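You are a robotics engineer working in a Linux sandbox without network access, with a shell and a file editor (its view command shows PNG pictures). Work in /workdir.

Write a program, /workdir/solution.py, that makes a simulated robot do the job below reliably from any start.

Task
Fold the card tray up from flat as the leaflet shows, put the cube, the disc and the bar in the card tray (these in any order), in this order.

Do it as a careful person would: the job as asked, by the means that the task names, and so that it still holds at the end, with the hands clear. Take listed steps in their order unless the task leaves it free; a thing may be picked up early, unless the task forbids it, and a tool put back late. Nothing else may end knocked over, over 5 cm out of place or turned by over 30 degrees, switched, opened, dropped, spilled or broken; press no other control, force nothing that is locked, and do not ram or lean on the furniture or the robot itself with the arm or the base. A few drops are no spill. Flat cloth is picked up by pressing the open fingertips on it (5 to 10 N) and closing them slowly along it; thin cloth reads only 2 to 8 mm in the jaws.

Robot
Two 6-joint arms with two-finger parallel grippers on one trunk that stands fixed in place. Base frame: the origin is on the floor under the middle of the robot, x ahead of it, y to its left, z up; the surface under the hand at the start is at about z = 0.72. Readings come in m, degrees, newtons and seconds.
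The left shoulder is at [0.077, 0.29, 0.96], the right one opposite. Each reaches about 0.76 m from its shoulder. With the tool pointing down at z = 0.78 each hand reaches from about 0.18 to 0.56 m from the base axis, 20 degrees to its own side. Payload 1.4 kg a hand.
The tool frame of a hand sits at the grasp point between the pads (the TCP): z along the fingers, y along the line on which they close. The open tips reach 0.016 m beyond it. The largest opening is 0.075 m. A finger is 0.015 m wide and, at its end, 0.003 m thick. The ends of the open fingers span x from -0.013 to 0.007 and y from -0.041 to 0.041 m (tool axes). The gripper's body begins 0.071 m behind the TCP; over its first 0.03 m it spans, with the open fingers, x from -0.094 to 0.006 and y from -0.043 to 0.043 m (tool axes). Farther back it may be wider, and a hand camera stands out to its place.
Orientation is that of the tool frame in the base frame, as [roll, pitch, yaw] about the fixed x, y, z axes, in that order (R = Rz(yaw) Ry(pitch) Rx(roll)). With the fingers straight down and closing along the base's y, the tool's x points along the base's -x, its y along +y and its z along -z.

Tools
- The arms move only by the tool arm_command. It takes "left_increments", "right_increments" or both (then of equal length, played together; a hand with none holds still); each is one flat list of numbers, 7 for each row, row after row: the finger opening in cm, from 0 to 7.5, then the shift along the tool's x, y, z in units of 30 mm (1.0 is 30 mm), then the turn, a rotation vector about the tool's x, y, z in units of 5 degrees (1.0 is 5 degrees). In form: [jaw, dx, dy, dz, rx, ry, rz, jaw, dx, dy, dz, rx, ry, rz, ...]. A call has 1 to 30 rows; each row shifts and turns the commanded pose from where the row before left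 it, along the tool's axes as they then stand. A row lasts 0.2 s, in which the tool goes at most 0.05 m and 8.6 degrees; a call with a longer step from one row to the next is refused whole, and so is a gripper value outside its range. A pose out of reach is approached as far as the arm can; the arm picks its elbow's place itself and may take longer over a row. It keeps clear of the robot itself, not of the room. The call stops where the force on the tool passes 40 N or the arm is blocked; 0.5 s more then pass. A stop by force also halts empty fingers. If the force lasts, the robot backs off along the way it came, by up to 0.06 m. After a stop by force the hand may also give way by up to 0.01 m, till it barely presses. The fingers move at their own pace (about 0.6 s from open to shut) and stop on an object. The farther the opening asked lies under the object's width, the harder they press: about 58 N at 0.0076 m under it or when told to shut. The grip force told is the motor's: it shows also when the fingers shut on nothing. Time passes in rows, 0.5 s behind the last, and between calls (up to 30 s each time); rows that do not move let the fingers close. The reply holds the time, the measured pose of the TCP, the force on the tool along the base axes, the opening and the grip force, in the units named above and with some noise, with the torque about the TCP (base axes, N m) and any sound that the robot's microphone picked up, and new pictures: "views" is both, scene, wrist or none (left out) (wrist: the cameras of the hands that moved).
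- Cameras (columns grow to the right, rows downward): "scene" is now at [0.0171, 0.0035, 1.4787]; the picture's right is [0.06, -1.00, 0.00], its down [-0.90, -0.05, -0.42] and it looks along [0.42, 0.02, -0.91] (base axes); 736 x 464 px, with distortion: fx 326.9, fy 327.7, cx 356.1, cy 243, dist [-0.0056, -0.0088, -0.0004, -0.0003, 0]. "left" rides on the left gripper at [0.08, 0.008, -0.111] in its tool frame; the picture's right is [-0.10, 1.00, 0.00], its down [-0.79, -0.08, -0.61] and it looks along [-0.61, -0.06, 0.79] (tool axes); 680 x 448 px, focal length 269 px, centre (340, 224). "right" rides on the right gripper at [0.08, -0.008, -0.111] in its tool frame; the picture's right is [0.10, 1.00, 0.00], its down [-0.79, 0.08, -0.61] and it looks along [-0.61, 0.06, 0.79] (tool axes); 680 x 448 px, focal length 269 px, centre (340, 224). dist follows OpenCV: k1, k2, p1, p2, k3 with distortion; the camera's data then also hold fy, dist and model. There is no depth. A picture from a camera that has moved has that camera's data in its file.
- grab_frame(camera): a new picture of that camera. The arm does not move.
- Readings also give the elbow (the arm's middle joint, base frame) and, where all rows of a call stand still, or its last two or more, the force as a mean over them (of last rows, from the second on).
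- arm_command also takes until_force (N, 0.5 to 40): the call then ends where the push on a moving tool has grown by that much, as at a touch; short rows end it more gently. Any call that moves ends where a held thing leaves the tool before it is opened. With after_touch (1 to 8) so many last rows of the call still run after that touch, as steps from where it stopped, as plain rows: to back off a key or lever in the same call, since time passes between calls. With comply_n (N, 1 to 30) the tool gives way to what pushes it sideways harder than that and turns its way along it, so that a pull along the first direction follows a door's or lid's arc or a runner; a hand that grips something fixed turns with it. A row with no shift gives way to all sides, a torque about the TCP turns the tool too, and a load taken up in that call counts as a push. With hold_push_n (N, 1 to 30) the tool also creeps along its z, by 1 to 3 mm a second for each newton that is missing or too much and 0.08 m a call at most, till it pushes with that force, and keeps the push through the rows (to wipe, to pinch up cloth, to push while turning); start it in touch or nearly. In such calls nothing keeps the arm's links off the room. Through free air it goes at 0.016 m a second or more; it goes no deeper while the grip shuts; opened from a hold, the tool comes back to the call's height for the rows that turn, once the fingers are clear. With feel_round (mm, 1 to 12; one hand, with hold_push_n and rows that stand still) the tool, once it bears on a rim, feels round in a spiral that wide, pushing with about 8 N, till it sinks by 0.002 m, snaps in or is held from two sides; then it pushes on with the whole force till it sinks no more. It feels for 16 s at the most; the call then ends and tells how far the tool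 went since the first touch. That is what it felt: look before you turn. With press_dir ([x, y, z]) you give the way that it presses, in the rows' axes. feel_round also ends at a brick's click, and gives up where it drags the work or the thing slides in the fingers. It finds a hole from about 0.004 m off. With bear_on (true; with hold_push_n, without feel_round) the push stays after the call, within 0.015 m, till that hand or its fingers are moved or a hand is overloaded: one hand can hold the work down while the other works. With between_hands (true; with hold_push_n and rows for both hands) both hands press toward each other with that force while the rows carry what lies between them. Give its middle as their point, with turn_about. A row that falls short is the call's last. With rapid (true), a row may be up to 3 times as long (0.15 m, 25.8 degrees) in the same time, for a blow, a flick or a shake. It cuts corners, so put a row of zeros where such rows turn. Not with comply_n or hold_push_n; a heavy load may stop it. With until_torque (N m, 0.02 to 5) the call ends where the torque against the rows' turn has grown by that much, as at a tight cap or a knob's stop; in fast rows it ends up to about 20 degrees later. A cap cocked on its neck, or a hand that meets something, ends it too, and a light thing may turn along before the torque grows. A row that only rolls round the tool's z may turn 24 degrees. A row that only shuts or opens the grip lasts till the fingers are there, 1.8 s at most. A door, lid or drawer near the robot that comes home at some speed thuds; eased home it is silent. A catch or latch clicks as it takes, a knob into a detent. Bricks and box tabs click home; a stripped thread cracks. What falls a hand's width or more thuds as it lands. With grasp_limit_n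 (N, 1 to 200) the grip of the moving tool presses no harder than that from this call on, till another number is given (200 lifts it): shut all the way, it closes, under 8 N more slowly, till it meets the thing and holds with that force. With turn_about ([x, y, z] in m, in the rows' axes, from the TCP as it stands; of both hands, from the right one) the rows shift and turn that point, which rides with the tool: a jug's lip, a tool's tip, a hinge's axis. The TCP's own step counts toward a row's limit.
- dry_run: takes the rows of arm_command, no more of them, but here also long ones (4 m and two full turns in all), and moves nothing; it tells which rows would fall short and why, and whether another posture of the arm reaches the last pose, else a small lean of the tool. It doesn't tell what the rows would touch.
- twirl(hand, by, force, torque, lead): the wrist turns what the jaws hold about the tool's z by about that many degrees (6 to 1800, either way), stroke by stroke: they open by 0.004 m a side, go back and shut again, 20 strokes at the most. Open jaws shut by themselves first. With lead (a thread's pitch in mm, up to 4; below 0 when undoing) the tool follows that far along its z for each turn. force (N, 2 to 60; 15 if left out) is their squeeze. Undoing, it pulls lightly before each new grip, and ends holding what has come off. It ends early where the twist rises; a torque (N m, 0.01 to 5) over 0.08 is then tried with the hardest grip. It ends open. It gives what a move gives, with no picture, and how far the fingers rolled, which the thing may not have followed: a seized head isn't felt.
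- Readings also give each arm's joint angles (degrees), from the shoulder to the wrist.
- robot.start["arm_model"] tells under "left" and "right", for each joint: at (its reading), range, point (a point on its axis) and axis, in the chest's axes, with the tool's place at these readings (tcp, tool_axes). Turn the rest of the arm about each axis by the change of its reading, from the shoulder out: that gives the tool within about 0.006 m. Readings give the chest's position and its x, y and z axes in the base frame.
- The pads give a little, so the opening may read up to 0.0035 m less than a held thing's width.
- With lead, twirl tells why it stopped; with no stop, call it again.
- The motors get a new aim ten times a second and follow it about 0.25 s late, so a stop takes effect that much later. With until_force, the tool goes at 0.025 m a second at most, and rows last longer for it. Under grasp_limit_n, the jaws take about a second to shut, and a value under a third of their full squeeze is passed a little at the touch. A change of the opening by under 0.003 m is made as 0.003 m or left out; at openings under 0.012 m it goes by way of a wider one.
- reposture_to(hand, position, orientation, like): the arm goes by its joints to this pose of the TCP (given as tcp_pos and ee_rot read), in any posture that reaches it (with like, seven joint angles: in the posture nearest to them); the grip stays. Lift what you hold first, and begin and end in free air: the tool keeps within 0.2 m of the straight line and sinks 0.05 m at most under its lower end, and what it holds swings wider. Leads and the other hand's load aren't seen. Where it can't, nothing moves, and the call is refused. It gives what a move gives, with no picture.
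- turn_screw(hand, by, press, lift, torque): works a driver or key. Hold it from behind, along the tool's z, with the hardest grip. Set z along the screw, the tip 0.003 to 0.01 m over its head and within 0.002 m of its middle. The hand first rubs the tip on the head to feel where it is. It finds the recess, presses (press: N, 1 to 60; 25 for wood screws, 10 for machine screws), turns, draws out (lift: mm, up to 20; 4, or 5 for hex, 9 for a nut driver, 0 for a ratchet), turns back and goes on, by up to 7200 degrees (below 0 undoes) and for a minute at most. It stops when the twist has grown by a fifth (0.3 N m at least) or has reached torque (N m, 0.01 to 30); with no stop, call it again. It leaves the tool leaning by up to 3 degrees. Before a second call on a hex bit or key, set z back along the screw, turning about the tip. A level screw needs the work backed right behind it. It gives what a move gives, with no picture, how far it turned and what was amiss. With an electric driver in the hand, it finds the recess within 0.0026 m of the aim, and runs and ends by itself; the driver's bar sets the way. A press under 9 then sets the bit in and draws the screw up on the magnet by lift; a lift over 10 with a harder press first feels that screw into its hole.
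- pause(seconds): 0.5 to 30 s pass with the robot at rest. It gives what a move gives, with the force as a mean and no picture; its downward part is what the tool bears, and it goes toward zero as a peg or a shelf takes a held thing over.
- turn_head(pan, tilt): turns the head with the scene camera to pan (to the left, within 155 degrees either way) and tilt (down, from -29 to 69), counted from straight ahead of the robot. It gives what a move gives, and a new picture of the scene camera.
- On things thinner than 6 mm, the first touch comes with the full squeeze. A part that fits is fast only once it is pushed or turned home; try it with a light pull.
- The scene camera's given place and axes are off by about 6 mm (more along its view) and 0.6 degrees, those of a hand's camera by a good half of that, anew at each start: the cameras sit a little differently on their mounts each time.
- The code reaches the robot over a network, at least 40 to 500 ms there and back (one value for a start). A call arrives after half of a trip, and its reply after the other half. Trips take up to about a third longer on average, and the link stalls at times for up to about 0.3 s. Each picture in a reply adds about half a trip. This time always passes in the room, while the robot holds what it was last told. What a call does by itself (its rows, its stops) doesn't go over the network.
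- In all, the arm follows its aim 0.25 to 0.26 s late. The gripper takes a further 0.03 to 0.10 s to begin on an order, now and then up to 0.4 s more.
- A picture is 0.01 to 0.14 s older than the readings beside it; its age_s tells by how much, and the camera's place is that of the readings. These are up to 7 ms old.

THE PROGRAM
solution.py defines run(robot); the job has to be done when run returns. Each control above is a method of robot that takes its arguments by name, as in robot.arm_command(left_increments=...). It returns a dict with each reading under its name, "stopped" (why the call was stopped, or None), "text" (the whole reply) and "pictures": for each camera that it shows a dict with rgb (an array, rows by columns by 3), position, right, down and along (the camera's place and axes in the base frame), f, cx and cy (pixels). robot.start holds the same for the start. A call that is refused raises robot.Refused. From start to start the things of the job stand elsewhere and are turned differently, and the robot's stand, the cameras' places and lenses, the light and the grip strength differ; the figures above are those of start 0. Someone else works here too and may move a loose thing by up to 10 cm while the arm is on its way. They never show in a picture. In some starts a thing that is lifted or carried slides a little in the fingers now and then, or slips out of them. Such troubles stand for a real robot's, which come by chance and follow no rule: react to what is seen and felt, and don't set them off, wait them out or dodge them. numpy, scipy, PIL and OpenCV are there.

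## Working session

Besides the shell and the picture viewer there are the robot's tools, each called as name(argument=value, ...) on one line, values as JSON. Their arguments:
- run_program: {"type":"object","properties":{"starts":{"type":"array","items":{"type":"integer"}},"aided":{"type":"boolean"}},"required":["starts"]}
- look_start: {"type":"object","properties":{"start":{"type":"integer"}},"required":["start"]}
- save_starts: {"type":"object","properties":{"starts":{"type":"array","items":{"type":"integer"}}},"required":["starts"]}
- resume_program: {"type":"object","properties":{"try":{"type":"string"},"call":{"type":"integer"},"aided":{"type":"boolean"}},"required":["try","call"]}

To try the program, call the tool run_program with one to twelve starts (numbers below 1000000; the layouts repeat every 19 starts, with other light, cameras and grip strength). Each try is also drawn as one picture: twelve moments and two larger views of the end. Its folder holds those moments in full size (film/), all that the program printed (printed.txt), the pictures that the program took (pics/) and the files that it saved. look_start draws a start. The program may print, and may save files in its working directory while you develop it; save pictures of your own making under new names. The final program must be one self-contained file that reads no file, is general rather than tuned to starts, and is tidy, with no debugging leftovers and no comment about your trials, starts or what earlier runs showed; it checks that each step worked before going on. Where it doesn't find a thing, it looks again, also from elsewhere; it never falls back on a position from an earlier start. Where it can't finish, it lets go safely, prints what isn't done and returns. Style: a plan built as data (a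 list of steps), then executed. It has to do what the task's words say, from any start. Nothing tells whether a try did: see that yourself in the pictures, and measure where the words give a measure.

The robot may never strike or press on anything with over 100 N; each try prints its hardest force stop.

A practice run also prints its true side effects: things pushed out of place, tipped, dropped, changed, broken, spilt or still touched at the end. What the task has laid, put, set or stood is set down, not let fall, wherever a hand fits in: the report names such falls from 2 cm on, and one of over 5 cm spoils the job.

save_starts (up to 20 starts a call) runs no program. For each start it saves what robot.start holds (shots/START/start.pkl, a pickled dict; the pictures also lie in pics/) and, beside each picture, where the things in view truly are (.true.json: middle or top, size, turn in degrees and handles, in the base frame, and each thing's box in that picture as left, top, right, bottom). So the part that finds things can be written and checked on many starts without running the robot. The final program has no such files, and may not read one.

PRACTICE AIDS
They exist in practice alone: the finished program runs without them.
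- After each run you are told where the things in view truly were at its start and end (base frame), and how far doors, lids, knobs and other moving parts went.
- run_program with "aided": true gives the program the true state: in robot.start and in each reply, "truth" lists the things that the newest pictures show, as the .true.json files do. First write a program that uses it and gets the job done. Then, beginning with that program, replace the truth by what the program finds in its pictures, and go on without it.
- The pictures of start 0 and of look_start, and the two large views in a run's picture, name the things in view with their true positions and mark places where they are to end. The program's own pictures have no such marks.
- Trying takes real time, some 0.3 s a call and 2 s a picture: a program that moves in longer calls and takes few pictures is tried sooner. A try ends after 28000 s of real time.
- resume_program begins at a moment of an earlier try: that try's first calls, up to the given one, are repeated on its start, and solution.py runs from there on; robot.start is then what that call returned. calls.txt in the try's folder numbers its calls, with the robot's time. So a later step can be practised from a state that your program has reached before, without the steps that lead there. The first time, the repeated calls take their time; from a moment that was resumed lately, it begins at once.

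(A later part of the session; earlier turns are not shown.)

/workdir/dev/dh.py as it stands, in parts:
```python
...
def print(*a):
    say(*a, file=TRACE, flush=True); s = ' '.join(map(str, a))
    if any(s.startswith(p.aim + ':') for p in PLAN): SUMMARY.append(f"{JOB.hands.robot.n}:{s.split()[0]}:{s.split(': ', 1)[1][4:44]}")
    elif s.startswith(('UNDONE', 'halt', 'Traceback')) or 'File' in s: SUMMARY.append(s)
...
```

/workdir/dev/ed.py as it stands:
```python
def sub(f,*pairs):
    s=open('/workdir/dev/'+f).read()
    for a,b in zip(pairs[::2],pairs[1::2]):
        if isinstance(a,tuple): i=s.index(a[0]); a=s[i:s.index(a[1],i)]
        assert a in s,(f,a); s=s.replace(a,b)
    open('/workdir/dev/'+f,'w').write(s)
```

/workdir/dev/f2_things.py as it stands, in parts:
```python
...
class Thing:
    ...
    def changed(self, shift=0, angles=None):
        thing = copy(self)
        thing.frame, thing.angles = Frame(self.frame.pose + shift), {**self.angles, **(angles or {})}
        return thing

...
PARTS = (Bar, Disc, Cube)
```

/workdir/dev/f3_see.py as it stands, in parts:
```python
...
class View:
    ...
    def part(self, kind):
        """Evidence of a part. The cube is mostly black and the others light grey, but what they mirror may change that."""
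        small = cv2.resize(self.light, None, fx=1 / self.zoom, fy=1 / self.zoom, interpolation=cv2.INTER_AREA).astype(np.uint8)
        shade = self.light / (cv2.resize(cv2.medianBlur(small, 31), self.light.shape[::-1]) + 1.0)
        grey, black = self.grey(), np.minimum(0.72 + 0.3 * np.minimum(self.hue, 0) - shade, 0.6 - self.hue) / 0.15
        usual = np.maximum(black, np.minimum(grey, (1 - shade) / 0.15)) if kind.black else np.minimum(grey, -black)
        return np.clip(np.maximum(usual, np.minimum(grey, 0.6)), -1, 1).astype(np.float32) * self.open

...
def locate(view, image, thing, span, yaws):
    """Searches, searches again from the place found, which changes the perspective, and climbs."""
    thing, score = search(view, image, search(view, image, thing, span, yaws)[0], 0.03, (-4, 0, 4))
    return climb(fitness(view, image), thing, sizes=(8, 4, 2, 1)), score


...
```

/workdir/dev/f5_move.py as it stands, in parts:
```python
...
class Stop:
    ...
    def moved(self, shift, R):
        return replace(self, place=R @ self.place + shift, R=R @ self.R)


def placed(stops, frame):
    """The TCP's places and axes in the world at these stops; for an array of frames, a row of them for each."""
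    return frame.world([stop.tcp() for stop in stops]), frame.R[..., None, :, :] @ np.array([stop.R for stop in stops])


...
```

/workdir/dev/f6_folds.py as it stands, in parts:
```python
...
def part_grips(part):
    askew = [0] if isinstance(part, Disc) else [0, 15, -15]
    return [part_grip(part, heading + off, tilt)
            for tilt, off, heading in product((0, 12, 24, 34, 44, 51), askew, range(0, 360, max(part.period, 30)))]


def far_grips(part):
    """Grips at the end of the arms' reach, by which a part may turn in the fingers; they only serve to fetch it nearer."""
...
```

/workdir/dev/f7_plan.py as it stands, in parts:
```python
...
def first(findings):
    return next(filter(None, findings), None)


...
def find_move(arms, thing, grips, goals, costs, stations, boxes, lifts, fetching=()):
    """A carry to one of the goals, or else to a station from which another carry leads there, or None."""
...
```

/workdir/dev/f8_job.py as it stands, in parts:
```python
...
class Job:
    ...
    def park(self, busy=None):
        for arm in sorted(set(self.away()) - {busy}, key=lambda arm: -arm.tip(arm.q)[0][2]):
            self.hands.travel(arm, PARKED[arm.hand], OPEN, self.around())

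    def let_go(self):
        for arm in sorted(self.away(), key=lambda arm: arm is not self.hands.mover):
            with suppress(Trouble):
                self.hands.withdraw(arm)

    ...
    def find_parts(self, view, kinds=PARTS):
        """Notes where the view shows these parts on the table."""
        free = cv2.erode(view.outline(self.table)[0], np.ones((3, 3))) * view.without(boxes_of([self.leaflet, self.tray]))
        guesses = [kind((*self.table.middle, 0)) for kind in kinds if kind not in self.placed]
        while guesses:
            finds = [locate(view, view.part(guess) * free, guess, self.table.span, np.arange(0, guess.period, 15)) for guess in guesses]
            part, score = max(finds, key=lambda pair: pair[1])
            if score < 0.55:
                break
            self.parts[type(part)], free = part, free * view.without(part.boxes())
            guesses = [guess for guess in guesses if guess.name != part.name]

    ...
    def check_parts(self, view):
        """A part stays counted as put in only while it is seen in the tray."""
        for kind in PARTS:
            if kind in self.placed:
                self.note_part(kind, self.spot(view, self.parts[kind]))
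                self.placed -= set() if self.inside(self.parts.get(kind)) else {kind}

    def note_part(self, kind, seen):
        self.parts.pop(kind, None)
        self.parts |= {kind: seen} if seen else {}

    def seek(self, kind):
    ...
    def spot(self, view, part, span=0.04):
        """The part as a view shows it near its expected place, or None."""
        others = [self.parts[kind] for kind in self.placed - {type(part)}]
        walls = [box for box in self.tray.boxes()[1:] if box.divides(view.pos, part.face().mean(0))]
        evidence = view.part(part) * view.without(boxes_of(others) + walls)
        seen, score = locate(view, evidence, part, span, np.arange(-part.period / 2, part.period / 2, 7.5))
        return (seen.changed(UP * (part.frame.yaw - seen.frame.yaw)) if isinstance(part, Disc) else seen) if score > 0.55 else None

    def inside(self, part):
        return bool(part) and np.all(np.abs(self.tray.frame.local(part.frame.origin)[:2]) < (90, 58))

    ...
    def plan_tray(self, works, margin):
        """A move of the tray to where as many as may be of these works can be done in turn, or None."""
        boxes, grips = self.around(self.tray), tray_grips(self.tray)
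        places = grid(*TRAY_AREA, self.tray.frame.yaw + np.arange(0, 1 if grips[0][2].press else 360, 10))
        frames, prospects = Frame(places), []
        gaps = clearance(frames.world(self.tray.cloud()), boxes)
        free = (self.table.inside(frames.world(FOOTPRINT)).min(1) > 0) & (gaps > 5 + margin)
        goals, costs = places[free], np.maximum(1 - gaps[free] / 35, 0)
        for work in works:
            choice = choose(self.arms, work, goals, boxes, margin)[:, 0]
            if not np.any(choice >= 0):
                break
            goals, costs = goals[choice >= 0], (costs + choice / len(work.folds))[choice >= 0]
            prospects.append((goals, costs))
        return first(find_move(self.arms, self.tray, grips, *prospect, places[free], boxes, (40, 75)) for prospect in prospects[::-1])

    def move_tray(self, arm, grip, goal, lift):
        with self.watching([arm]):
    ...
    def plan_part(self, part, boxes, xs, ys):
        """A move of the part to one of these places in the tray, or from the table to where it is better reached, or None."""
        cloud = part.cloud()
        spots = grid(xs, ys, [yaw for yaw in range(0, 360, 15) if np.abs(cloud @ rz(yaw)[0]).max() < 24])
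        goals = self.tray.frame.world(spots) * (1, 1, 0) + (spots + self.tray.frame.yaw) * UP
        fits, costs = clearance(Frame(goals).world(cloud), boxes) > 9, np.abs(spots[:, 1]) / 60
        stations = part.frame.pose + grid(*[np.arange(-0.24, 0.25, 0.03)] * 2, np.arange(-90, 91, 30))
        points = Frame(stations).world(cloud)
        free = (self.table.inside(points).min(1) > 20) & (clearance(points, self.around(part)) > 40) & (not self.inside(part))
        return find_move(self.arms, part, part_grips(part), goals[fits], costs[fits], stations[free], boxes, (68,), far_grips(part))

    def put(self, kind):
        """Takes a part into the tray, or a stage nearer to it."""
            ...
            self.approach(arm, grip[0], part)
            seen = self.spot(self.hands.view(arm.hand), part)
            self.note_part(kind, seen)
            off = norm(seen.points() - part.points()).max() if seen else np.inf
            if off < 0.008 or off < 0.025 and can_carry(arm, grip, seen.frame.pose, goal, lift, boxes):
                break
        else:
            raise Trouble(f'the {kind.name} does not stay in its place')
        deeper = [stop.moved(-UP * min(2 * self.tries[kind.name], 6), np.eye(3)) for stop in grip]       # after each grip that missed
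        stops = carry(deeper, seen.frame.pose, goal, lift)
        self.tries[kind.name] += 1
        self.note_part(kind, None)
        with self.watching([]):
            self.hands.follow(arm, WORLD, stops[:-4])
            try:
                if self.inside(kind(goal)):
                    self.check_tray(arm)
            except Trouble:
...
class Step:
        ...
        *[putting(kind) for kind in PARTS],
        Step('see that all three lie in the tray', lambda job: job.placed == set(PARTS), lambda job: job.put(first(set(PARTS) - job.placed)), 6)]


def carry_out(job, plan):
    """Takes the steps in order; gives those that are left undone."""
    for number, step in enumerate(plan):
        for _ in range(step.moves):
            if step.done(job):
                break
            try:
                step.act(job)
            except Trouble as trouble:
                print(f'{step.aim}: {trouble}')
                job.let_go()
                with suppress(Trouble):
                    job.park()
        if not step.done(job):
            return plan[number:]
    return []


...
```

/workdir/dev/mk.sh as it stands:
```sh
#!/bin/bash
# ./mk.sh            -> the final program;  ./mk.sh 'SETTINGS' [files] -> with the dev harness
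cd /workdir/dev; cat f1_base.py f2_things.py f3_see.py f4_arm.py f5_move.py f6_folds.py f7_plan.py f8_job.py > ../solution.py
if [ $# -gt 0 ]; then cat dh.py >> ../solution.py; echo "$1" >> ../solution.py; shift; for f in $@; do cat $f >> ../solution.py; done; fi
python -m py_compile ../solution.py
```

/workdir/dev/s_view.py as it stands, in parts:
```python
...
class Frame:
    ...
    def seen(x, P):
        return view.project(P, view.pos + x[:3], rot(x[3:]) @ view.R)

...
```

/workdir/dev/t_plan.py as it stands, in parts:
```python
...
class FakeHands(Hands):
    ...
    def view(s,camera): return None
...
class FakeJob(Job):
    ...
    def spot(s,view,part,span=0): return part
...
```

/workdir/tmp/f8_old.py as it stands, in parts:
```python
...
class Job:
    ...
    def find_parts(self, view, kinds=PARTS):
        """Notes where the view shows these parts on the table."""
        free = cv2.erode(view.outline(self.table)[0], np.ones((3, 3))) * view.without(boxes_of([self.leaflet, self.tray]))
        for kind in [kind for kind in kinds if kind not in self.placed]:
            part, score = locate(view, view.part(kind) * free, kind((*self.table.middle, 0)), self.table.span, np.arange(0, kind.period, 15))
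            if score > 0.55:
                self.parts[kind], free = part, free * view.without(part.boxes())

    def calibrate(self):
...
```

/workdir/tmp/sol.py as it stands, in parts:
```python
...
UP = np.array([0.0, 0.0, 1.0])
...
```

```bash
cd /workdir/dev; python - <<'E'
from ed import sub
sub('f8_job.py',
"""        guesses = [kind((*self.table.middle, 0)) for kind in kinds if kind not in self.placed]
        while guesses:
            finds = [locate(view, view.part(guess) * free, guess, self.table.span, np.arange(0, guess.period, 15)) for guess in guesses]
""",
"""        guesses = [kind((*self.table.middle, 0)) for kind in kinds if kind not in self.placed]
        while guesses:
            finds = [locate(view, view.part(guess) * free, guess, self.table.span, np.arange(0, guess.period, 15))
                     for guess in guesses]
""",
"""        return (seen.changed(UP * (part.frame.yaw - seen.frame.yaw)) if isinstance(part, Disc) else seen) if score > 0.55 else None
""",
"""        if score > 0.55:
            return seen.changed(UP * (part.frame.yaw - seen.frame.yaw)) if isinstance(part, Disc) else seen
""",
"""        return first(find_move(self.arms, self.tray, grips, *prospect, places[free], boxes, (40, 75)) for prospect in prospects[::-1])
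""",
"""        return first(find_move(self.arms, self.tray, grips, *prospect, places[free], boxes, (40, 75))
                     for prospect in reversed(prospects))
""",
"""        return find_move(self.arms, part, part_grips(part), goals[fits], costs[fits], stations[free], boxes, (68,), far_grips(part))
""",
"""        grips, fetching = part_grips(part), far_grips(part)
        return find_move(self.arms, part, grips, goals[fits], costs[fits], stations[free], boxes, (68,), fetching)
""",
"""        deeper = [stop.moved(-UP * min(2 * self.tries[kind.name], 6), np.eye(3)) for stop in grip]       # after each grip that missed
""",
"""        deeper = [stop.moved(-UP * min(2 * self.tries[kind.name], 6), np.eye(3)) for stop in grip]      # after each miss
""",
"""        Step('see that all three lie in the tray', lambda job: job.placed == set(PARTS), lambda job: job.put(first(set(PARTS) - job.placed)), 6)]
""",
"""        Step('see that all three lie in the tray', lambda job: not job.left_out(), lambda job: job.put(job.left_out()[0]), 6)]
""",
"""        for kind in PARTS:
            if kind in self.placed:
                self.note_part(kind, self.spot(view, self.parts[kind]))
                self.placed -= set() if self.inside(self.parts.get(kind)) else {kind}

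    def note_part(self, kind, seen):
        self.parts.pop(kind, None)
        self.parts |= {kind: seen} if seen else {}
""",
"""        for kind in sorted(self.placed, key=PARTS.index):
            self.note_part(kind, self.spot(view, self.parts[kind]))
            if not self.inside(self.parts.get(kind)):
                self.placed.remove(kind)

    def note_part(self, kind, seen):
        if seen:
            self.parts[kind] = seen
        else:
            self.parts.pop(kind, None)

    def left_out(self):
        return [kind for kind in PARTS if kind not in self.placed]
""",
"""            except Trouble as trouble:
                print(f'{step.aim}: {trouble}')
                job.let_go()
                with suppress(Trouble):
                    job.park()
""",
"""            except (Trouble, ValueError, LookupError, RuntimeError) as trouble:
                print(f'{step.aim}: {trouble}')
                job.let_go()
                with suppress(Trouble):
                    job.park()
""")
E
awk 'length>130 {print FILENAME": "FNR": "length}' f[1-8]_*.py; ./mk.sh; cat f3_see.py; time python t_plan.py 0
```

```text
# ---------------------------------------------------------------------------------------------------- seeing

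class View:
    """A picture with its camera. In its hue, grey is 0, the table is near -1 and the card near +1.

    The camera's colour cast is judged from the hues of all its pictures so far, which are counted in tally.
    """

    def __init__(self, picture, tally):
        self.pos = np.array(picture['position'], float)
        self.R = Rotation.from_matrix(np.array([picture[k] for k in ('right', 'down', 'along')]).T).as_matrix()
        self.f = np.array([picture['f'], picture.get('fy', picture['f'])])
        self.c = np.array([picture['cx'], picture['cy']]) - 0.5
        self.dist, self.zoom = picture.get('dist'), self.f[0] * 0.005 / (self.pos[2] - TABLE)     # pixels for 5 mm
        smooth = cv2.GaussianBlur(picture['rgb'].astype(np.float32), (0, 0), 0.7)
        self.light = smooth.mean(2)
        hue = (smooth[..., 0] - smooth[..., 2]) / (smooth[..., 0] + smooth[..., 2] + 8)
        tally += np.convolve(np.histogram(hue[self.light > 40], len(tally), (-0.505, 0.505))[0], [1, 2, 3, 2, 1], 'same')
        cast = max(range(-10, 16), key=lambda k: tally[29 + k] * (tally[72 + k] + 100)) / 100
        self.hue = (hue - cast) / 0.215
        self.open = np.ones(hue.shape, np.float32)

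    def project(self, points, pos=None, R=None):
        d = (points - (self.pos if pos is None else pos)) @ (self.R if R is None else R)
        z = np.maximum(d[..., 2], 0.02)
        x, y = d[..., 0] / z, d[..., 1] / z
        if self.dist is not None:
            k1, k2, p1, p2, k3 = self.dist
            r = np.minimum(x * x + y * y, 3.0)
            g = 1 + r * (k1 + r * (k2 + r * k3))
            x, y = x * g + 2 * p1 * x * y + p2 * (r + 2 * x * x), y * g + p1 * (r + 2 * y * y) + 2 * p2 * x * y
        return np.stack([x, y], -1) * self.f + self.c

    @staticmethod
    def at(image, uv):
        return map_coordinates(image, [uv[..., 1], uv[..., 0]], order=1)

    def from_above(self, image, xs, ys, height=0.0):
        points = grid(xs, ys, [TABLE + height])
        return self.at(image, self.project(points)).reshape(len(xs), len(ys))

    def hide(self, centres, radii):
        """Leaves out what these balls cover."""
        depths = (centres - self.pos) @ self.R[:, 2]
        for uv, radius, depth in zip(self.project(centres), radii, depths):
            if depth > radius + 0.03:
                cv2.circle(self.open, tuple(int(k) for k in uv), int(1.1 * self.f[0] * radius / depth), 0, -1)

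    def hide_shelf(self):
        """Leaves out what lies behind the robot's own shelf."""
        rays = np.insert((np.dstack(np.indices(self.hue.shape)[::-1]) - self.c) / self.f, 2, 1, -1) @ self.R.T
        for z in SHELF.centre[2] + SHELF.half[2] * np.array(SIGNS):
            x = self.pos[0] + (z - self.pos[2]) * rays[..., 0] / np.minimum(rays[..., 2], -1e-3)
            self.open[(rays[..., 2] < 0) & (x < SHELF.half[0])] = 0

    def outline(self, thing, points=None):
        """The thing's silhouette, and for each of its solids the corners that bound it."""
        uv = self.project(thing.points() if points is None else points).astype(np.float32)
        mask, hulls = np.zeros(self.hue.shape, np.uint8), []
        for solid in thing.solids():
            hulls.append(solid[cv2.convexHull(uv[solid], returnPoints=False)[:, 0]])
            cv2.fillConvexPoly(mask, (uv[hulls[-1]] * 16).astype(np.int32), 1, shift=4)
        return mask, hulls

    def card(self):
        return np.clip((self.hue - 0.2) / 0.7, -1, 1) * self.open

    def paper(self):
        white = self.light > 1.35 * np.median(self.light[self.hue < -0.6])
        return np.where(self.hue > 0.5, 0.2, np.where(white & (self.hue > -0.5), 1, -0.7)).astype(np.float32) * self.open

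    def grey(self):
        return np.clip((0.55 - np.abs(self.hue)) / 0.3, -1, 1).astype(np.float32)

    def part(self, kind):
        """Evidence of a part. The cube is mostly black and the others light grey, but what they mirror may change that."""
        small = cv2.resize(self.light, None, fx=1 / self.zoom, fy=1 / self.zoom, interpolation=cv2.INTER_AREA).astype(np.uint8)
        shade = self.light / (cv2.resize(cv2.medianBlur(small, 31), self.light.shape[::-1]) + 1.0)
        grey, black = self.grey(), np.minimum(0.72 + 0.3 * np.minimum(self.hue, 0) - shade, 0.6 - self.hue) / 0.15
        usual = np.maximum(black, np.minimum(grey, (1 - shade) / 0.15)) if kind.black else np.minimum(grey, -black)
        return np.clip(np.maximum(usual, np.minimum(grey, 0.6)), -1, 1).astype(np.float32) * self.open

    def without(self, boxes):
        """A mask of what these boxes leave free."""
        mask = np.ones(self.hue.shape, np.uint8)
        for box in boxes:
            uv = self.project(box.centre + cuboid(*box.half + 0.003) @ box.axes.T)
            cv2.fillConvexPoly(mask, cv2.convexHull(uv.astype(np.int32)), 0)
        return mask


def table_top(view):
    """The part of the table top that the view shows, as a convex hull."""
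    xs, ys = np.arange(0.1, 1.0, 0.005), np.arange(-0.7, 0.5, 0.005)
    hue = view.from_above(view.hue * view.open, xs, ys)
    coloured = cv2.morphologyEx((np.abs(hue) > 0.55).astype(np.uint8), cv2.MORPH_CLOSE, np.ones((3, 3)))
    labels = cv2.connectedComponents(cv2.morphologyEx(coloured, cv2.MORPH_OPEN, np.ones((5, 5))))[1]
    blue = (hue < -0.55) & (labels > 0)
    if blue.sum() < 1000:
        raise Trouble('the table is not in view')
    return Table(grid(xs, ys)[(blue & (labels == np.bincount(labels[blue]).argmax())).ravel()])


def covered(evidence, thing, points=None):
    """How much evidence the thing's silhouette covers, over pairs of a view and an image of evidence."""
    points, total = thing.points() if points is None else points, 0.0
    for view, image in evidence:
        mask = view.outline(thing, points)[0]
        total += cv2.mean(image, mask)[0] * cv2.countNonZero(mask)
    return total


def fitness(view, image):
    """Scores things by the evidence that they cover. Only their faces count against them."""
    fitting, against = [(view, np.maximum(image, 0) / 2)], [(view, np.minimum(image, 0) + np.maximum(image, 0) / 2)]
    return lambda thing: covered(fitting, thing) + covered(against, thing, thing.face())


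def climb(score, thing, sizes=(16, 8, 4, 2, 1)):
    """Shifts and turns a thing in ever smaller steps while its score grows."""
    best, lever = score(thing), norm(thing.corners()[:, :2]).max()
    for size in sizes:
        for _ in range(12):
            before = best
            for step, sign in product((*thing.frame.R.T[:2] / 1000, UP * 70 / lever), SIGNS):
                trial = thing.changed(sign * size * step)
                best, thing = max((best, thing), (score(trial), trial), key=lambda pair: pair[0])
            if best == before:
                break
    return thing


def sample(evidence, tray, spreads):
    """Draws trays around a guess, and again around the best of them, until they agree on what covers most evidence."""
    rng, size = np.random.default_rng(0), 3 + len(spreads)
    best = rng.normal(size=(100, size)) * 0.6
    best[0] = 0
    for _ in range(12):
        drawn = np.vstack([best[:5], rng.multivariate_normal(best.mean(0), 1.3 * np.cov(best.T) + 1e-3 * np.eye(size), 120)])
        best = drawn[np.argsort([30 * x @ x - covered(evidence, varied(tray, spreads, x)) for x in drawn])[:25]]
    return varied(tray, spreads, best[0])


def varied(tray, spreads, x):
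    """The tray shifted, turned and bent by multiples of what is to be expected."""
    angles = {crease: tray.angles[crease] + k * spread for k, (crease, spread) in zip(x[3:], spreads.items())}
    return tray.changed(x[:3] * (0.015, 0.015, 5), angles)


def search(view, image, thing, span, yaws):
    """Slides the thing's silhouette, seen from above, over the evidence.

    Gives the thing at its best place and its score there: 1 if it covers evidence alone and has none around it.
    """
    extent, (x0, y0, _) = thing.corners(), thing.frame.pose
    cell, half, height = norm(extent).max() / 40000 + 0.001, 52, extent[:, 2].mean() / 1000
    steps, near = (np.arange(-n, n + 1) * cell for n in (half + round(span / cell), half))
    around = view.grey() if isinstance(thing, Part) else image
    inner, outer = (view.from_above(evidence, x0 + steps, y0 + steps, height) for evidence in (image, around))
    found = []
    for yaw in yaws:
        turned = thing.changed(UP * yaw)
        shape, face = (view.from_above(view.outline(turned, points)[0].astype(np.float32), x0 + near, y0 + near, height)
                       for points in (turned.points(), turned.face()))
        rim = cv2.dilate(shape, np.ones((7, 7))) - shape
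        scores = (0.55 * cv2.matchTemplate(inner, face / (face.sum() + 1), cv2.TM_CCORR)
                  - 0.45 * cv2.matchTemplate(outer, rim / (rim.sum() + 1), cv2.TM_CCORR))
        _, score, _, (j, i) = cv2.minMaxLoc(scores)
        found.append((turned.changed((steps[i + half], steps[j + half], 0)), score))
    return max(found, key=lambda pair: pair[1])


def locate(view, image, thing, span, yaws):
    """Searches, searches again from the place found, which changes the perspective, and climbs."""
    thing, score = search(view, image, search(view, image, thing, span, yaws)[0], 0.03, (-4, 0, 4))
    return climb(fitness(view, image), thing, sizes=(8, 4, 2, 1)), score


def trace(view, tray, reach):
    """Finds the card's edge in a picture near its expected silhouette.

    Gives the weights of the tray's corners for each point of the edge, where each point was seen, the edge's normal
    there, and the number of points that should have been seen.
    """
    points = tray.points()
    (mask, hulls), corners = view.outline(tray), view.project(points)
    weights, normals, one = [], [], np.eye(len(points))
    for hull in hulls:
        for a, b in zip(hull, np.roll(hull, -1)):
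            count = int(norm(points[b] - points[a]) / 0.007)
            share = ((np.arange(count) + 1) / (count + 1))[:, None]
            weights.append(one[a] * (1 - share) + one[b] * share)
            normals.append(np.tile(unit(corners[b] - corners[a])[::-1] * (1, -1), (count, 1)))
    weights, normals = np.concatenate(weights), np.concatenate(normals)
    uv = view.project(weights @ points)
    free = np.all([(view.at(mask.astype(np.float32), uv + k * normals) < 0.1) & (view.at(view.open, uv + k * normals) > 0.9)
                   for k in (2, 4, 6)], 0)
    weights, normals, uv = weights[free], normals[free], uv[free]
    s = np.arange(-reach - 3, reach + 3.1, 0.5)
    hue = view.at(view.hue, uv[:, None] + s[None, :, None] * normals[:, None])
    inner, outer, step, s = hue[:, :-12], hue[:, 12:], hue[:, 4:-8] - hue[:, 8:-4], s[6:-6]
    score = step * ((inner > 0.6) & (outer < 0.3)) * (1 - 0.5 * (s / (reach + 1)) ** 2)
    i, k = np.arange(len(uv)), score.argmax(1)
    near = np.clip(k[:, None] + np.arange(-3, 4), 0, len(s) - 1)
    slope = np.maximum(step[i[:, None], near], 1e-3) ** 2
    shift = (slope * s[near]).sum(1) / slope.sum(1)
    found = score[i, k] > 0.35
    return weights[found], (uv + shift[:, None] * normals)[found], normals[found], len(uv)


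def refine(views, tray, spreads, reaches=(8, 5, 3, 3)):
    """Fits the tray's place and creases to its edges; gives it with the share of its edge that was seen in place."""
    posed, x = partial(varied, tray, spreads), np.zeros(3 + len(spreads))

    def misses(x):
        points = posed(x).points()
        return np.concatenate([((view.project(weights @ points) - seen) * normals).sum(1)
                               for view, (weights, seen, normals, _) in zip(views, traces)] + [2 * x])

    for reach in reaches:
        traces = [trace(view, posed(x), reach) for view in views]
        x = least_squares(misses, x, loss='soft_l1', f_scale=max(0.6, reach / 5), max_nfev=8).x
    return posed(x), (np.abs(misses(x)[:-len(x)]) < 2).sum() / max(40, sum(t[3] for t in traces))


def fit_tray(views, tray, outcomes, span, yaws):
    """The tray that fits the views best, near its last place and with any of the outcomes; the last view shows it whole."""
    angles, evidence = tray.angles, [(view, view.card()) for view in views]
    spreads = {c: 2 for c in angles if abs(angles[c]) > 5} | {c: 4 for c in angles if c[0] == 'ear' and angles['wall', c[2]] > 57}
    spreads |= {c: 12 for c in angles if c[0] == 'wall' and angles[c] > 57} | dict.fromkeys(outcomes[0], 20)
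    spreads = {c: spread for c, spread in spreads.items() if c not in tray.fixed()}
    loose, score = {crease: spread for crease, spread in spreads.items() if spread > 5}, partial(covered, evidence)
    found = [climb(score, search(*evidence[-1], tray.changed(0, outcome), span, yaws)[0], sizes=(4, 2)) for outcome in outcomes]
    return refine(views, sample(evidence, max(found, key=score), loose), spreads)


def fingertip(light, guess):
    """Where the dark point of a finger lies in a picture, within some pixels of a guess."""
    zoom, half = 4, 26
    u0, v0 = np.round(guess).astype(int) - half
    patch = cv2.resize(light[v0:v0 + 2 * half, u0:u0 + 2 * half], None, fx=zoom, fy=zoom, interpolation=cv2.INTER_CUBIC)
    dark, bright = np.percentile(patch, 4), np.percentile(patch, 60)
    for _ in range(2):
        labels, boxes = cv2.connectedComponentsWithStats((patch < (dark + bright) / 2).astype(np.uint8))[1:3]
        rising = [k for k in range(1, len(boxes)) if boxes[k, 1] + boxes[k, 3] == len(patch) and boxes[k, 1] > 0]
        if not rising or bright < 1.25 * dark:
            return None
        finger = labels == max(rising, key=lambda k: boxes[k, 4])
        top = finger.any(1).argmax()
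        rows, point = finger[top + 4 * zoom:top + 10 * zoom], slice(top + 20 * zoom)
        if not len(rows) or not 3 * zoom < rows.sum(1).mean() < 16 * zoom:
            return None
        grown, shrunk = (f(finger.astype(np.uint8), np.ones((5 * zoom, 5 * zoom))) > 0 for f in (cv2.dilate, cv2.erode))
        dark = np.median(patch[point][shrunk[point]]) if shrunk[point].any() else dark
        bright = np.median(patch[~grown])
    u = np.nonzero(finger[top + 2 * zoom:top + 6 * zoom])[1].mean()
    return np.array([u0 + (u + 0.5) / zoom - 0.5, v0 + top / zoom - 0.5])


0 [   0.326   -0.109 -165.   ] r:w+13 r:w+26 r:w+72 r:w-13 r:w-26 [r 0.37,-0.06,145] l:w-72 l:w+87 l:w-87 r:e-+90 [r 0.33,-0.12,65] l:e++90 l:e+-90 r:e--90 l:o+31 l:o+90 r:o-31 [l 0.35,-0.12,85] r:o-90 l:part1 l:part2 l:part3 | ok 34s rows 2827
real	0m34.421s
user	0m33.592s
sys	0m0.976s
```

run_program(starts=[100,101,102,103,104,105,106,107,108,109])

```text
start 100: the program ran to its end; ended at 1703 s after 500 calls; force stops 0; side effects: none; picture: runs/089_start100/film.png
truly, at the start (base frame, m): card tray middle [0.341, -0.108, 0.721], turned -114.0 degrees; cube middle [0.679, -0.058, 0.736], turned -138.0 degrees; card tray inside top [0.345, -0.11, 0.723], turned -114.0 degrees; disc middle [0.563, 0.054, 0.73], turned 159.0 degrees; bar middle [0.652, 0.169, 0.729], turned 110.0 degrees; card tray left front ear middle [0.313, 0.039, 0.721], turned to 0.0 degrees (shut 90.0, open 0.0); card tray front wall middle [0.261, -0.072, 0.721], turned to 0.0 degrees (shut 90.0, open 0.0); card tray left inner wall middle [0.417, 0.059, 0.721], turned to 0.0 degrees (shut 90.0, open 0.0); card tray left wall top middle [0.405, 0.033, 0.721], turned to 0.0 degrees (shut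 90.0, open 0.0); card tray left outer wall middle [0.393, 0.005, 0.721], turned to 0.0 degrees (shut 90.0, open 0.0); card tray right outer wall middle [0.289, -0.222, 0.721], turned to 0.0 degrees (shut 90.0, open 0.0); card tray back wall middle [0.421, -0.145, 0.721], turned to 0.0 degrees (shut 90.0, open 0.0); card tray right front ear middle [0.212, -0.184, 0.721], turned to 0.0 degrees (shut 90.0, open 0.0); card tray right wall top middle [0.277, -0.249, 0.721], turned to 0.0 degrees (shut 90.0, open 0.0); card tray right back ear middle [0.37, -0.255, 0.721], turned to 0.0 degrees (shut 90.0, open 0.0); card tray right inner wall middle [0.265, -0.276, 0.721], turned to 0.0 degrees (shut 90.0, open 0.0)
truly, at the end (base frame, m): card tray middle [0.375, -0.07, 0.721], turned -92.0 degrees; cube middle [0.373, -0.112, 0.739], turned -106.0 degrees; card tray inside top [0.379, -0.07, 0.723], turned -92.0 degrees; disc middle [0.371, -0.021, 0.733], turned 159.0 degrees; bar middle [0.375, -0.07, 0.732], turned 86.0 degrees; black hose plug middle [0.174, -0.518, 0.727], turned 45.0 degrees; black air hose middle [0.076, -0.421, 0.724]; red hose plug middle [0.148, -0.558, 0.727], turned 45.0 degrees; red air hose middle [0.043, -0.453, 0.724]; card tray right wall top middle [0.372, -0.165, 0.774], turned to 92.3 degrees (shut 90.0, open 0.0); card tray right front ear middle [0.337, -0.164, 0.747], turned to 89.5 degrees (shut 90.0, open 0.0); yellow hose plug middle [0.115, -0.592, 0.727], turned 45.0 degrees; card tray right outer wall middle [0.372, -0.168, 0.748], turned to 89.5 degrees (shut 90.0, open 0.0); yellow air hose middle [0.01, -0.486, 0.724]; card tray left wall top middle [0.378, 0.025, 0.774], turned to 92.4 degrees (shut 90.0, open 0.0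); card tray right inner wall middle [0.372, -0.161, 0.748], turned to 87.0 degrees (shut 90.0, open 0.0)
truly, parts that move: card tray left front ear turns from 90 (shut) to 0 (open) degrees: 0 at the start, -6.1 to 152.4 on the way, 89.5 at the end; card tray front wall turns from 90 (shut) to 0 (open) degrees: 0 at the start, 0 to 139 on the way, 90.3 at the end; card tray left inner wall turns from 90 (shut) to 0 (open) degrees: 0 at the start, 0 to 110.6 on the way, 86.8 at the end; card tray left wall top turns from 90 (shut) to 0 (open) degrees: 0 at the start, -0.1 to 93.8 on the way, 92.4 at the end; card tray left outer wall turns from 90 (shut) to 0 (open) degrees: 0 at the start, -0.1 to 90.5 on the way, 89.5 at the end; card tray right outer wall turns from 90 (shut) to 0 (open) degrees: 0 at the start, -0.1 to 90.5 on the way, 89.5 at the end; card tray back wall turns from 90 (shut) to 0 (open) degrees: 0 at the start, 0 to 145.1 on the way, 89.4 at the end; card tray right front ear turns from 90 (shut) to 0 (open) degrees: 0 at the start, -6.1 to 151.9 on the way, 89.5 at the end
The tray is folded and holds the three parts.

start 101: the program ran to its end; ended at 1434 s after 513 calls; force stops 0; side effects: none; picture: runs/089_start101/film.png
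truly, at the start (base frame, m): card tray middle [0.404, -0.052, 0.721], turned -149.0 degrees; cube middle [0.55, 0.197, 0.736], turned -84.0 degrees; card tray inside top [0.406, -0.055, 0.723], turned -149.0 degrees; disc middle [0.613, 0.104, 0.73], turned 138.0 degrees; bar middle [0.645, 0.204, 0.729], turned 64.0 degrees; card tray right outer wall middle [0.297, -0.116, 0.721], turned to 0.0 degrees (shut 90.0, open 0.0); card tray right wall top middle [0.271, -0.131, 0.721], turned to 0.0 degrees (shut 90.0, open 0.0); card tray right inner wall middle [0.246, -0.146, 0.721], turned to 0.0 degrees (shut 90.0, open 0.0); card tray right front ear middle [0.255, -0.04, 0.721], turned to 0.0 degrees (shut 90.0, open 0.0); card tray right back ear middle [0.344, -0.189, 0.721], turned to 0.0 degrees (shut 90.0, open 0.0); card tray front wall middle [0.359, 0.024, 0.721], turned to 0.0 degrees (shut 90.0, open 0.0); card tray back wall middle [0.449, -0.127, 0.721], turned to 0.0 degrees (shut 90.0, open 0.0); card tray left front ear middle [0.465, 0.085, 0.721], turned to 0.0 degrees (shut 90.0, open 0.0); card tray left outer wall middle [0.512, 0.012, 0.721], turned to 0.0 degrees (shut 90.0, open 0.0); card tray left back ear middle [0.553, -0.064, 0.721], turned to 0.0 degrees (shut 90.0, open 0.0); card tray left wall top middle [0.537, 0.028, 0.721], turned to 0.0 degrees (shut 90.0, open 0.0)
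truly, at the end (base frame, m): card tray middle [0.391, -0.017, 0.721], turned 80.0 degrees; cube middle [0.377, -0.069, 0.739], turned -99.0 degrees; card tray inside top [0.387, -0.017, 0.723], turned 80.0 degrees; disc middle [0.404, 0.031, 0.733], turned 178.0 degrees; bar middle [0.396, -0.025, 0.732], turned 66.0 degrees; black hose plug middle [0.21, -0.483, 0.727], turned 45.0 degrees; black air hose middle [0.111, -0.385, 0.724]; red hose plug middle [0.183, -0.523, 0.727], turned 45.0 degrees; red air hose middle [0.078, -0.418, 0.724]; yellow hose plug middle [0.15, -0.556, 0.727], turned 45.0 degrees; yellow air hose middle [0.046, -0.451, 0.724]; card tray right wall top middle [0.408, 0.076, 0.774], turned to 92.2 degrees (shut 90.0, open 0.0); black hose plug middle [0.014, -0.287, 0.727], turned -135.0 degrees; card tray right outer wall middle [0.409, 0.08, 0.748], turned to 89.5 degrees (shut 90.0, open 0.0); card tray right inner wall middle [0.407, 0.073, 0.748], turned to 87.0 degrees (shut 90.0, open 0.0); card tray left wall top middle [0.374, -0.111, 0.774], turned to 90.3 degrees (shut 90.0, open 0.0)
truly, parts that move: card tray right outer wall turns from 90 (shut) to 0 (open) degrees: 0 at the start, -0.1 to 90.5 on the way, 89.5 at the end; card tray right wall top turns from 90 (shut) to 0 (open) degrees: 0 at the start, -0.1 to 93.9 on the way, 92.2 at the end; card tray right inner wall turns from 90 (shut) to 0 (open) degrees: 0 at the start, 0 to 111.6 on the way, 87 at the end; card tray right front ear turns from 90 (shut) to 0 (open) degrees: 0 at the start, -14.4 to 152.7 on the way, 89.5 at the end; card tray right back ear turns from 90 (shut) to 0 (open) degrees: 0 at the start, -16.5 to 151.6 on the way, 89.5 at the end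; card tray front wall turns from 90 (shut) to 0 (open) degrees: 0 at the start, 0 to 143.3 on the way, 89.4 at the end; card tray back wall turns from 90 (shut) to 0 (open) degrees: 0 at the start, 0 to 143.8 on the way, 90.3 at the end; card tray left front ear turns from 90 (shut) to 0 (open) degrees: 0 at the start, -14.4 to 152.1 on the way, 89.5 at the end
The tray is folded and holds the three parts.

start 102: the program ran to its end; ended at 1493 s after 502 calls; force stops 1, the hardest at 42 N; side effects: none; picture: runs/089_start102/film.png
truly, at the start (base frame, m): card tray middle [0.304, -0.135, 0.721], turned -102.0 degrees; cube middle [0.416, 0.141, 0.736], turned -155.0 degrees; card tray inside top [0.308, -0.136, 0.723], turned -102.0 degrees; disc middle [0.509, 0.099, 0.73], turned 11.0 degrees; bar middle [0.584, 0.133, 0.729], turned 64.0 degrees; card tray left inner wall middle [0.343, 0.045, 0.721], turned to 0.0 degrees (shut 90.0, open 0.0); card tray back wall middle [0.391, -0.153, 0.721], turned to 0.0 degrees (shut 90.0, open 0.0); card tray left outer wall middle [0.33, -0.013, 0.721], turned to 0.0 degrees (shut 90.0, open 0.0); card tray front wall middle [0.218, -0.117, 0.721], turned to 0.0 degrees (shut 90.0, open 0.0); card tray left wall top middle [0.337, 0.016, 0.721], turned to 0.0 degrees (shut 90.0, open 0.0); card tray left back ear middle [0.415, -0.034, 0.721], turned to 0.0 degrees (shut 90.0, open 0.0); card tray left front ear middle [0.245, 0.002, 0.721], turned to 0.0 degrees (shut 90.0, open 0.0); card tray right outer wall middle [0.279, -0.257, 0.721], turned to 0.0 degrees (shut 90.0, open 0.0); card tray right back ear middle [0.364, -0.272, 0.721], turned to 0.0 degrees (shut 90.0, open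 0.0); card tray right front ear middle [0.194, -0.237, 0.721], turned to 0.0 degrees (shut 90.0, open 0.0); card tray right wall top middle [0.272, -0.287, 0.721], turned to 0.0 degrees (shut 90.0, open 0.0)
truly, at the end (base frame, m): card tray middle [0.36, -0.171, 0.721], turned 90.0 degrees; cube middle [0.362, -0.214, 0.739], turned -119.0 degrees; card tray inside top [0.356, -0.171, 0.723], turned 90.0 degrees; disc middle [0.358, -0.119, 0.733], turned -1.0 degrees; bar middle [0.362, -0.173, 0.732], turned 91.0 degrees; card tray left wall top middle [0.36, -0.266, 0.775], turned to 86.7 degrees (shut 90.0, open 0.0); card tray left back ear middle [0.326, -0.266, 0.747], turned to 89.5 degrees (shut 90.0, open 0.0); card tray left outer wall middle [0.36, -0.269, 0.748], turned to 89.5 degrees (shut 90.0, open 0.0); card tray left inner wall middle [0.36, -0.262, 0.749], turned to 92.5 degrees (shut 90.0, open 0.0); black hose plug middle [0.174, -0.518, 0.727], turned 45.0 degrees; black air hose middle [0.076, -0.421, 0.724]; card tray left front ear middle [0.395, -0.266, 0.747], turned to 89.5 degrees (shut 90.0, open 0.0); card tray back wall middle [0.298, -0.171, 0.748], turned to 89.4 degrees (shut 90.0, open 0.0); red air hose middle [0.043, -0.453, 0.724]; red hose plug middle [0.148, -0.558, 0.727], turned 45.0 degrees; yellow air hose middle [0.01, -0.486, 0.724]
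truly, parts that move: card tray left inner wall turns from 90 (shut) to 0 (open) degrees: 0 at the start, 0 to 108.2 on the way, 92.5 at the end; card tray back wall turns from 90 (shut) to 0 (open) degrees: 0 at the start, 0 to 144.9 on the way, 89.4 at the end; card tray left outer wall turns from 90 (shut) to 0 (open) degrees: 0 at the start, -0.1 to 90.5 on the way, 89.5 at the end; card tray front wall turns from 90 (shut) to 0 (open) degrees: 0 at the start, 0 to 146.2 on the way, 89.8 at the end; card tray left wall top turns from 90 (shut) to 0 (open) degrees: 0 at the start, 0 to 88.1 on the way, 86.7 at the end; card tray left back ear turns from 90 (shut) to 0 (open) degrees: 0 at the start, -19.2 to 151.8 on the way, 89.5 at the end; card tray left front ear turns from 90 (shut) to 0 (open) degrees: 0 at the start, -22.7 to 152 on the way, 89.5 at the end; card tray right outer wall turns from 90 (shut) to 0 (open) degrees: 0 at the start, -0.1 to 90.5 on the way, 89.5 at the end
roll the ends over and lock their tabs: the right arm was held up: stopped in row 21 (right hand): the force on the tool passed its limit at 42 N (the readings are from after the stop); the commanded pose is now the measured one
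put the bar in the tray: the left hand does not hold what it should
The tray is folded and holds the three parts.

start 103: the program ran to its end; ended at 1520 s after 517 calls; force stops 0; side effects: none; picture: runs/089_start103/film.png
truly, at the start (base frame, m): card tray middle [0.332, -0.21, 0.721], turned -168.0 degrees; cube middle [0.449, -0.019, 0.736], turned -158.0 degrees; card tray inside top [0.333, -0.214, 0.723], turned -168.0 degrees; disc middle [0.633, -0.083, 0.73], turned -103.0 degrees; bar middle [0.725, -0.117, 0.729], turned 109.0 degrees; card tray back wall middle [0.35, -0.296, 0.721], turned to 0.0 degrees (shut 90.0, open 0.0); card tray right back ear middle [0.231, -0.32, 0.721], turned to 0.0 degrees (shut 90.0, open 0.0); card tray left back ear middle [0.469, -0.269, 0.721], turned to 0.0 degrees (shut 90.0, open 0.0); card tray right outer wall middle [0.21, -0.235, 0.721], turned to 0.0 degrees (shut 90.0, open 0.0); card tray left outer wall middle [0.454, -0.184, 0.721], turned to 0.0 degrees (shut 90.0, open 0.0); card tray right wall top middle [0.181, -0.242, 0.721], turned to 0.0 degrees (shut 90.0, open 0.0); card tray front wall middle [0.314, -0.123, 0.721], turned to 0.0 degrees (shut 90.0, open 0.0); card tray left wall top middle [0.484, -0.178, 0.721], turned to 0.0 degrees (shut 90.0, open 0.0); card tray right inner wall middle [0.152, -0.248, 0.721], turned to 0.0 degrees (shut 90.0, open 0.0); card tray left inner wall middle [0.512, -0.172, 0.721], turned to 0.0 degrees (shut 90.0, open 0.0); card tray right front ear middle [0.195, -0.15, 0.721], turned to 0.0 degrees (shut 90.0, open 0.0)
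truly, at the end (base frame, m): card tray middle [0.393, -0.201, 0.721], turned 115.0 degrees; cube middle [0.371, -0.162, 0.739], turned -155.0 degrees; card tray inside top [0.39, -0.203, 0.723], turned 115.0 degrees; disc middle [0.415, -0.25, 0.733], turned -133.0 degrees; bar middle [0.406, -0.193, 0.732], turned 115.0 degrees; card tray back wall middle [0.338, -0.227, 0.748], turned to 89.3 degrees (shut 90.0, open 0.0); card tray left back ear middle [0.403, -0.302, 0.747], turned to 89.5 degrees (shut 90.0, open 0.0); card tray left wall top middle [0.434, -0.287, 0.774], turned to 93.6 degrees (shut 90.0, open 0.0); black air hose middle [0.111, -0.527, 0.724]; card tray left inner wall middle [0.433, -0.283, 0.748], turned to 85.6 degrees (shut 90.0, open 0.0); card tray left outer wall middle [0.436, -0.29, 0.748], turned to 89.5 degrees (shut 90.0, open 0.0); red air hose middle [0.078, -0.559, 0.724]; card tray left front ear middle [0.465, -0.272, 0.747], turned to 89.5 degrees (shut 90.0, open 0.0); card tray right wall top middle [0.353, -0.115, 0.774], turned to 89.6 degrees (shut 90.0, open 0.0); black hose plug middle [0.21, -0.624, 0.727], turned 45.0 degrees; card tray right inner wall middle [0.354, -0.118, 0.748], turned to 89.6 degrees (shut 90.0, open 0.0)
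truly, parts that move: card tray back wall turns from 90 (shut) to 0 (open) degrees: 0 at the start, 0 to 144.4 on the way, 89.3 at the end; card tray right back ear turns from 90 (shut) to 0 (open) degrees: 0 at the start, -18.1 to 151.5 on the way, 89.5 at the end; card tray left back ear turns from 90 (shut) to 0 (open) degrees: 0 at the start, -18.1 to 152 on the way, 89.5 at the end; card tray right outer wall turns from 90 (shut) to 0 (open) degrees: 0 at the start, -2.7 to 90.5 on the way, 89.5 at the end; card tray left outer wall turns from 90 (shut) to 0 (open) degrees: 0 at the start, -0.1 to 90.2 on the way, 89.5 at the end; card tray right wall top turns from 90 (shut) to 0 (open) degrees: 0 at the start, -0.7 to 91.3 on the way, 89.6 at the end; card tray front wall turns from 90 (shut) to 0 (open) degrees: 0 at the start, 0 to 146.3 on the way, 89.4 at the end; card tray left wall top turns from 90 (shut) to 0 (open) degrees: 0 at the start, -0.1 to 94.9 on the way, 93.6 at the end
The tray is folded and holds the three parts.

start 104: the program ran to its end; ended at 1693 s after 587 calls; force stops 0; side effects: none; picture: runs/089_start104/film.png
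truly, at the start (base frame, m): card tray middle [0.442, -0.201, 0.721], turned -99.0 degrees; cube middle [0.531, 0.044, 0.736], turned 74.0 degrees; card tray inside top [0.446, -0.202, 0.723], turned -99.0 degrees; disc middle [0.392, 0.056, 0.73], turned -127.0 degrees; bar middle [0.65, -0.151, 0.729], turned 107.0 degrees; card tray right front ear middle [0.337, -0.308, 0.721], turned to 0.0 degrees (shut 90.0, open 0.0); card tray front wall middle [0.355, -0.187, 0.721], turned to 0.0 degrees (shut 90.0, open 0.0); card tray right outer wall middle [0.422, -0.325, 0.721], turned to 0.0 degrees (shut 90.0, open 0.0); card tray right wall top middle [0.417, -0.354, 0.721], turned to 0.0 degrees (shut 90.0, open 0.0); card tray right inner wall middle [0.413, -0.383, 0.721], turned to 0.0 degrees (shut 90.0, open 0.0); card tray left front ear middle [0.377, -0.067, 0.721], turned to 0.0 degrees (shut 90.0, open 0.0); card tray right back ear middle [0.508, -0.336, 0.721], turned to 0.0 degrees (shut 90.0, open 0.0); card tray back wall middle [0.529, -0.215, 0.721], turned to 0.0 degrees (shut 90.0, open 0.0); card tray left outer wall middle [0.463, -0.078, 0.721], turned to 0.0 degrees (shut 90.0, open 0.0); card tray left inner wall middle [0.472, -0.019, 0.721], turned to 0.0 degrees (shut 90.0, open 0.0); card tray left wall top middle [0.468, -0.048, 0.721], turned to 0.0 degrees (shut 90.0, open 0.0)
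truly, at the end (base frame, m): card tray middle [0.381, -0.214, 0.721], turned 77.0 degrees; cube middle [0.377, -0.255, 0.739], turned 64.0 degrees; card tray inside top [0.377, -0.213, 0.723], turned 77.0 degrees; disc middle [0.382, -0.167, 0.733], turned -133.0 degrees; bar middle [0.38, -0.216, 0.732], turned 93.0 degrees; card tray left wall top middle [0.36, -0.307, 0.774], turned to 92.6 degrees (shut 90.0, open 0.0); card tray left back ear middle [0.327, -0.299, 0.746], turned to 89.5 degrees (shut 90.0, open 0.0); card tray left outer wall middle [0.359, -0.31, 0.748], turned to 89.5 degrees (shut 90.0, open 0.0); card tray left inner wall middle [0.361, -0.303, 0.748], turned to 86.6 degrees (shut 90.0, open 0.0); card tray left front ear middle [0.393, -0.314, 0.747], turned to 89.5 degrees (shut 90.0, open 0.0); card tray back wall middle [0.322, -0.2, 0.748], turned to 90.6 degrees (shut 90.0, open 0.0); card tray front wall middle [0.441, -0.228, 0.748], turned to 89.4 degrees (shut 90.0, open 0.0); black air hose middle [0.04, -0.527, 0.724]; black hose plug middle [0.139, -0.624, 0.727], turned 45.0 degrees; card tray right wall top middle [0.403, -0.121, 0.774], turned to 92.3 degrees (shut 90.0, open 0.0); leaflet middle [0.551, -0.474, 0.853], turned -145.0 degrees
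truly, parts that move: card tray right front ear turns from 90 (shut) to 0 (open) degrees: 0 at the start, -14.9 to 153.8 on the way, 89.5 at the end; card tray front wall turns from 90 (shut) to 0 (open) degrees: 0 at the start, 0 to 143.5 on the way, 89.4 at the end; card tray right outer wall turns from 90 (shut) to 0 (open) degrees: 0 at the start, -0.1 to 90.5 on the way, 89.5 at the end; card tray right wall top turns from 90 (shut) to 0 (open) degrees: 0 at the start, -0.1 to 93.8 on the way, 92.3 at the end; card tray right inner wall turns from 90 (shut) to 0 (open) degrees: 0 at the start, -0.1 to 110.3 on the way, 86.9 at the end; card tray left front ear turns from 90 (shut) to 0 (open) degrees: 0 at the start, -14.9 to 152.2 on the way, 89.5 at the end; card tray right back ear turns from 90 (shut) to 0 (open) degrees: 0 at the start, -21.6 to 150.9 on the way, 89.5 at the end; card tray back wall turns from 90 (shut) to 0 (open) degrees: 0 at the start, 0 to 145.8 on the way, 90.6 at the end
The tray is folded and holds the three parts.

start 105: the program ran to its end; ended at 1847 s after 572 calls; force stops 0; side effects: none; picture: runs/089_start105/film.png
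truly, at the start (base frame, m): card tray middle [0.384, -0.102, 0.721], turned -132.0 degrees; cube middle [0.686, -0.085, 0.736], turned 31.0 degrees; card tray inside top [0.387, -0.105, 0.723], turned -132.0 degrees; disc middle [0.667, 0.176, 0.73], turned -100.0 degrees; bar middle [0.578, 0.118, 0.729], turned -167.0 degrees; card tray right outer wall middle [0.3, -0.195, 0.721], turned to 0.0 degrees (shut 90.0, open 0.0); card tray right front ear middle [0.238, -0.135, 0.721], turned to 0.0 degrees (shut 90.0, open 0.0); card tray front wall middle [0.319, -0.043, 0.721], turned to 0.0 degrees (shut 90.0, open 0.0); card tray right wall top middle [0.28, -0.217, 0.721], turned to 0.0 degrees (shut 90.0, open 0.0); card tray right inner wall middle [0.261, -0.239, 0.721], turned to 0.0 degrees (shut 90.0, open 0.0); card tray right back ear middle [0.367, -0.251, 0.721], turned to 0.0 degrees (shut 90.0, open 0.0); card tray back wall middle [0.45, -0.161, 0.721], turned to 0.0 degrees (shut 90.0, open 0.0); card tray left front ear middle [0.402, 0.047, 0.721], turned to 0.0 degrees (shut 90.0, open 0.0); card tray left outer wall middle [0.468, -0.009, 0.721], turned to 0.0 degrees (shut 90.0, open 0.0); card tray left wall top middle [0.488, 0.013, 0.721], turned to 0.0 degrees (shut 90.0, open 0.0); card tray left back ear middle [0.53, -0.07, 0.721], turned to 0.0 degrees (shut 90.0, open 0.0)
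truly, at the end (base frame, m): card tray middle [0.398, -0.144, 0.721], turned 77.0 degrees; cube middle [0.686, -0.085, 0.736], turned 31.0 degrees; card tray inside top [0.394, -0.143, 0.723], turned 77.0 degrees; disc middle [0.772, 0.133, 0.73], turned -7.0 degrees; bar middle [0.397, -0.146, 0.732], turned -119.0 degrees; black air hose middle [0.182, -0.456, 0.724]; red air hose middle [0.149, -0.489, 0.724]; card tray left wall top middle [0.376, -0.237, 0.774], turned to 92.6 degrees (shut 90.0, open 0.0); card tray left outer wall middle [0.375, -0.24, 0.748], turned to 89.5 degrees (shut 90.0, open 0.0); card tray left inner wall middle [0.377, -0.233, 0.748], turned to 86.6 degrees (shut 90.0, open 0.0); yellow air hose middle [0.116, -0.521, 0.724]; black hose plug middle [0.28, -0.553, 0.727], turned 45.0 degrees; red hose plug middle [0.254, -0.594, 0.727], turned 45.0 degrees; card tray back wall middle [0.338, -0.13, 0.748], turned to 90.6 degrees (shut 90.0, open 0.0); yellow hose plug middle [0.221, -0.627, 0.727], turned 45.0 degrees; card tray front wall middle [0.458, -0.158, 0.748], turned to 89.4 degrees (shut 90.0, open 0.0)
truly, parts that move: card tray right outer wall turns from 90 (shut) to 0 (open) degrees: 0 at the start, -0.1 to 90.5 on the way, 89.5 at the end; card tray right front ear turns from 90 (shut) to 0 (open) degrees: 0 at the start, -17.9 to 152.5 on the way, 89.5 at the end; card tray front wall turns from 90 (shut) to 0 (open) degrees: 0 at the start, 0 to 144.4 on the way, 89.4 at the end; card tray right wall top turns from 90 (shut) to 0 (open) degrees: 0 at the start, -0.1 to 93.8 on the way, 92.3 at the end; card tray right inner wall turns from 90 (shut) to 0 (open) degrees: 0 at the start, 0 to 110.4 on the way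, 86.9 at the end; card tray right back ear turns from 90 (shut) to 0 (open) degrees: 0 at the start, -20.2 to 151.8 on the way, 89.5 at the end; card tray back wall turns from 90 (shut) to 0 (open) degrees: 0 at the start, 0 to 145.3 on the way, 90.6 at the end; card tray left front ear turns from 90 (shut) to 0 (open) degrees: 0 at the start, -17.9 to 152.2 on the way, 89.5 at the end
put the disc in the tray: the left arm was held up: stopped in row 3 (left hand): the held thing left the tool; the commanded pose is now the measured one
put the disc in the tray: the left hand does not hold what it should
put the disc in the tray: the left hand does not hold what it should
put the disc in the tray: the disc cannot be reached
put the disc in the tray: the disc cannot be reached
put the disc in the tray: the disc cannot be reached
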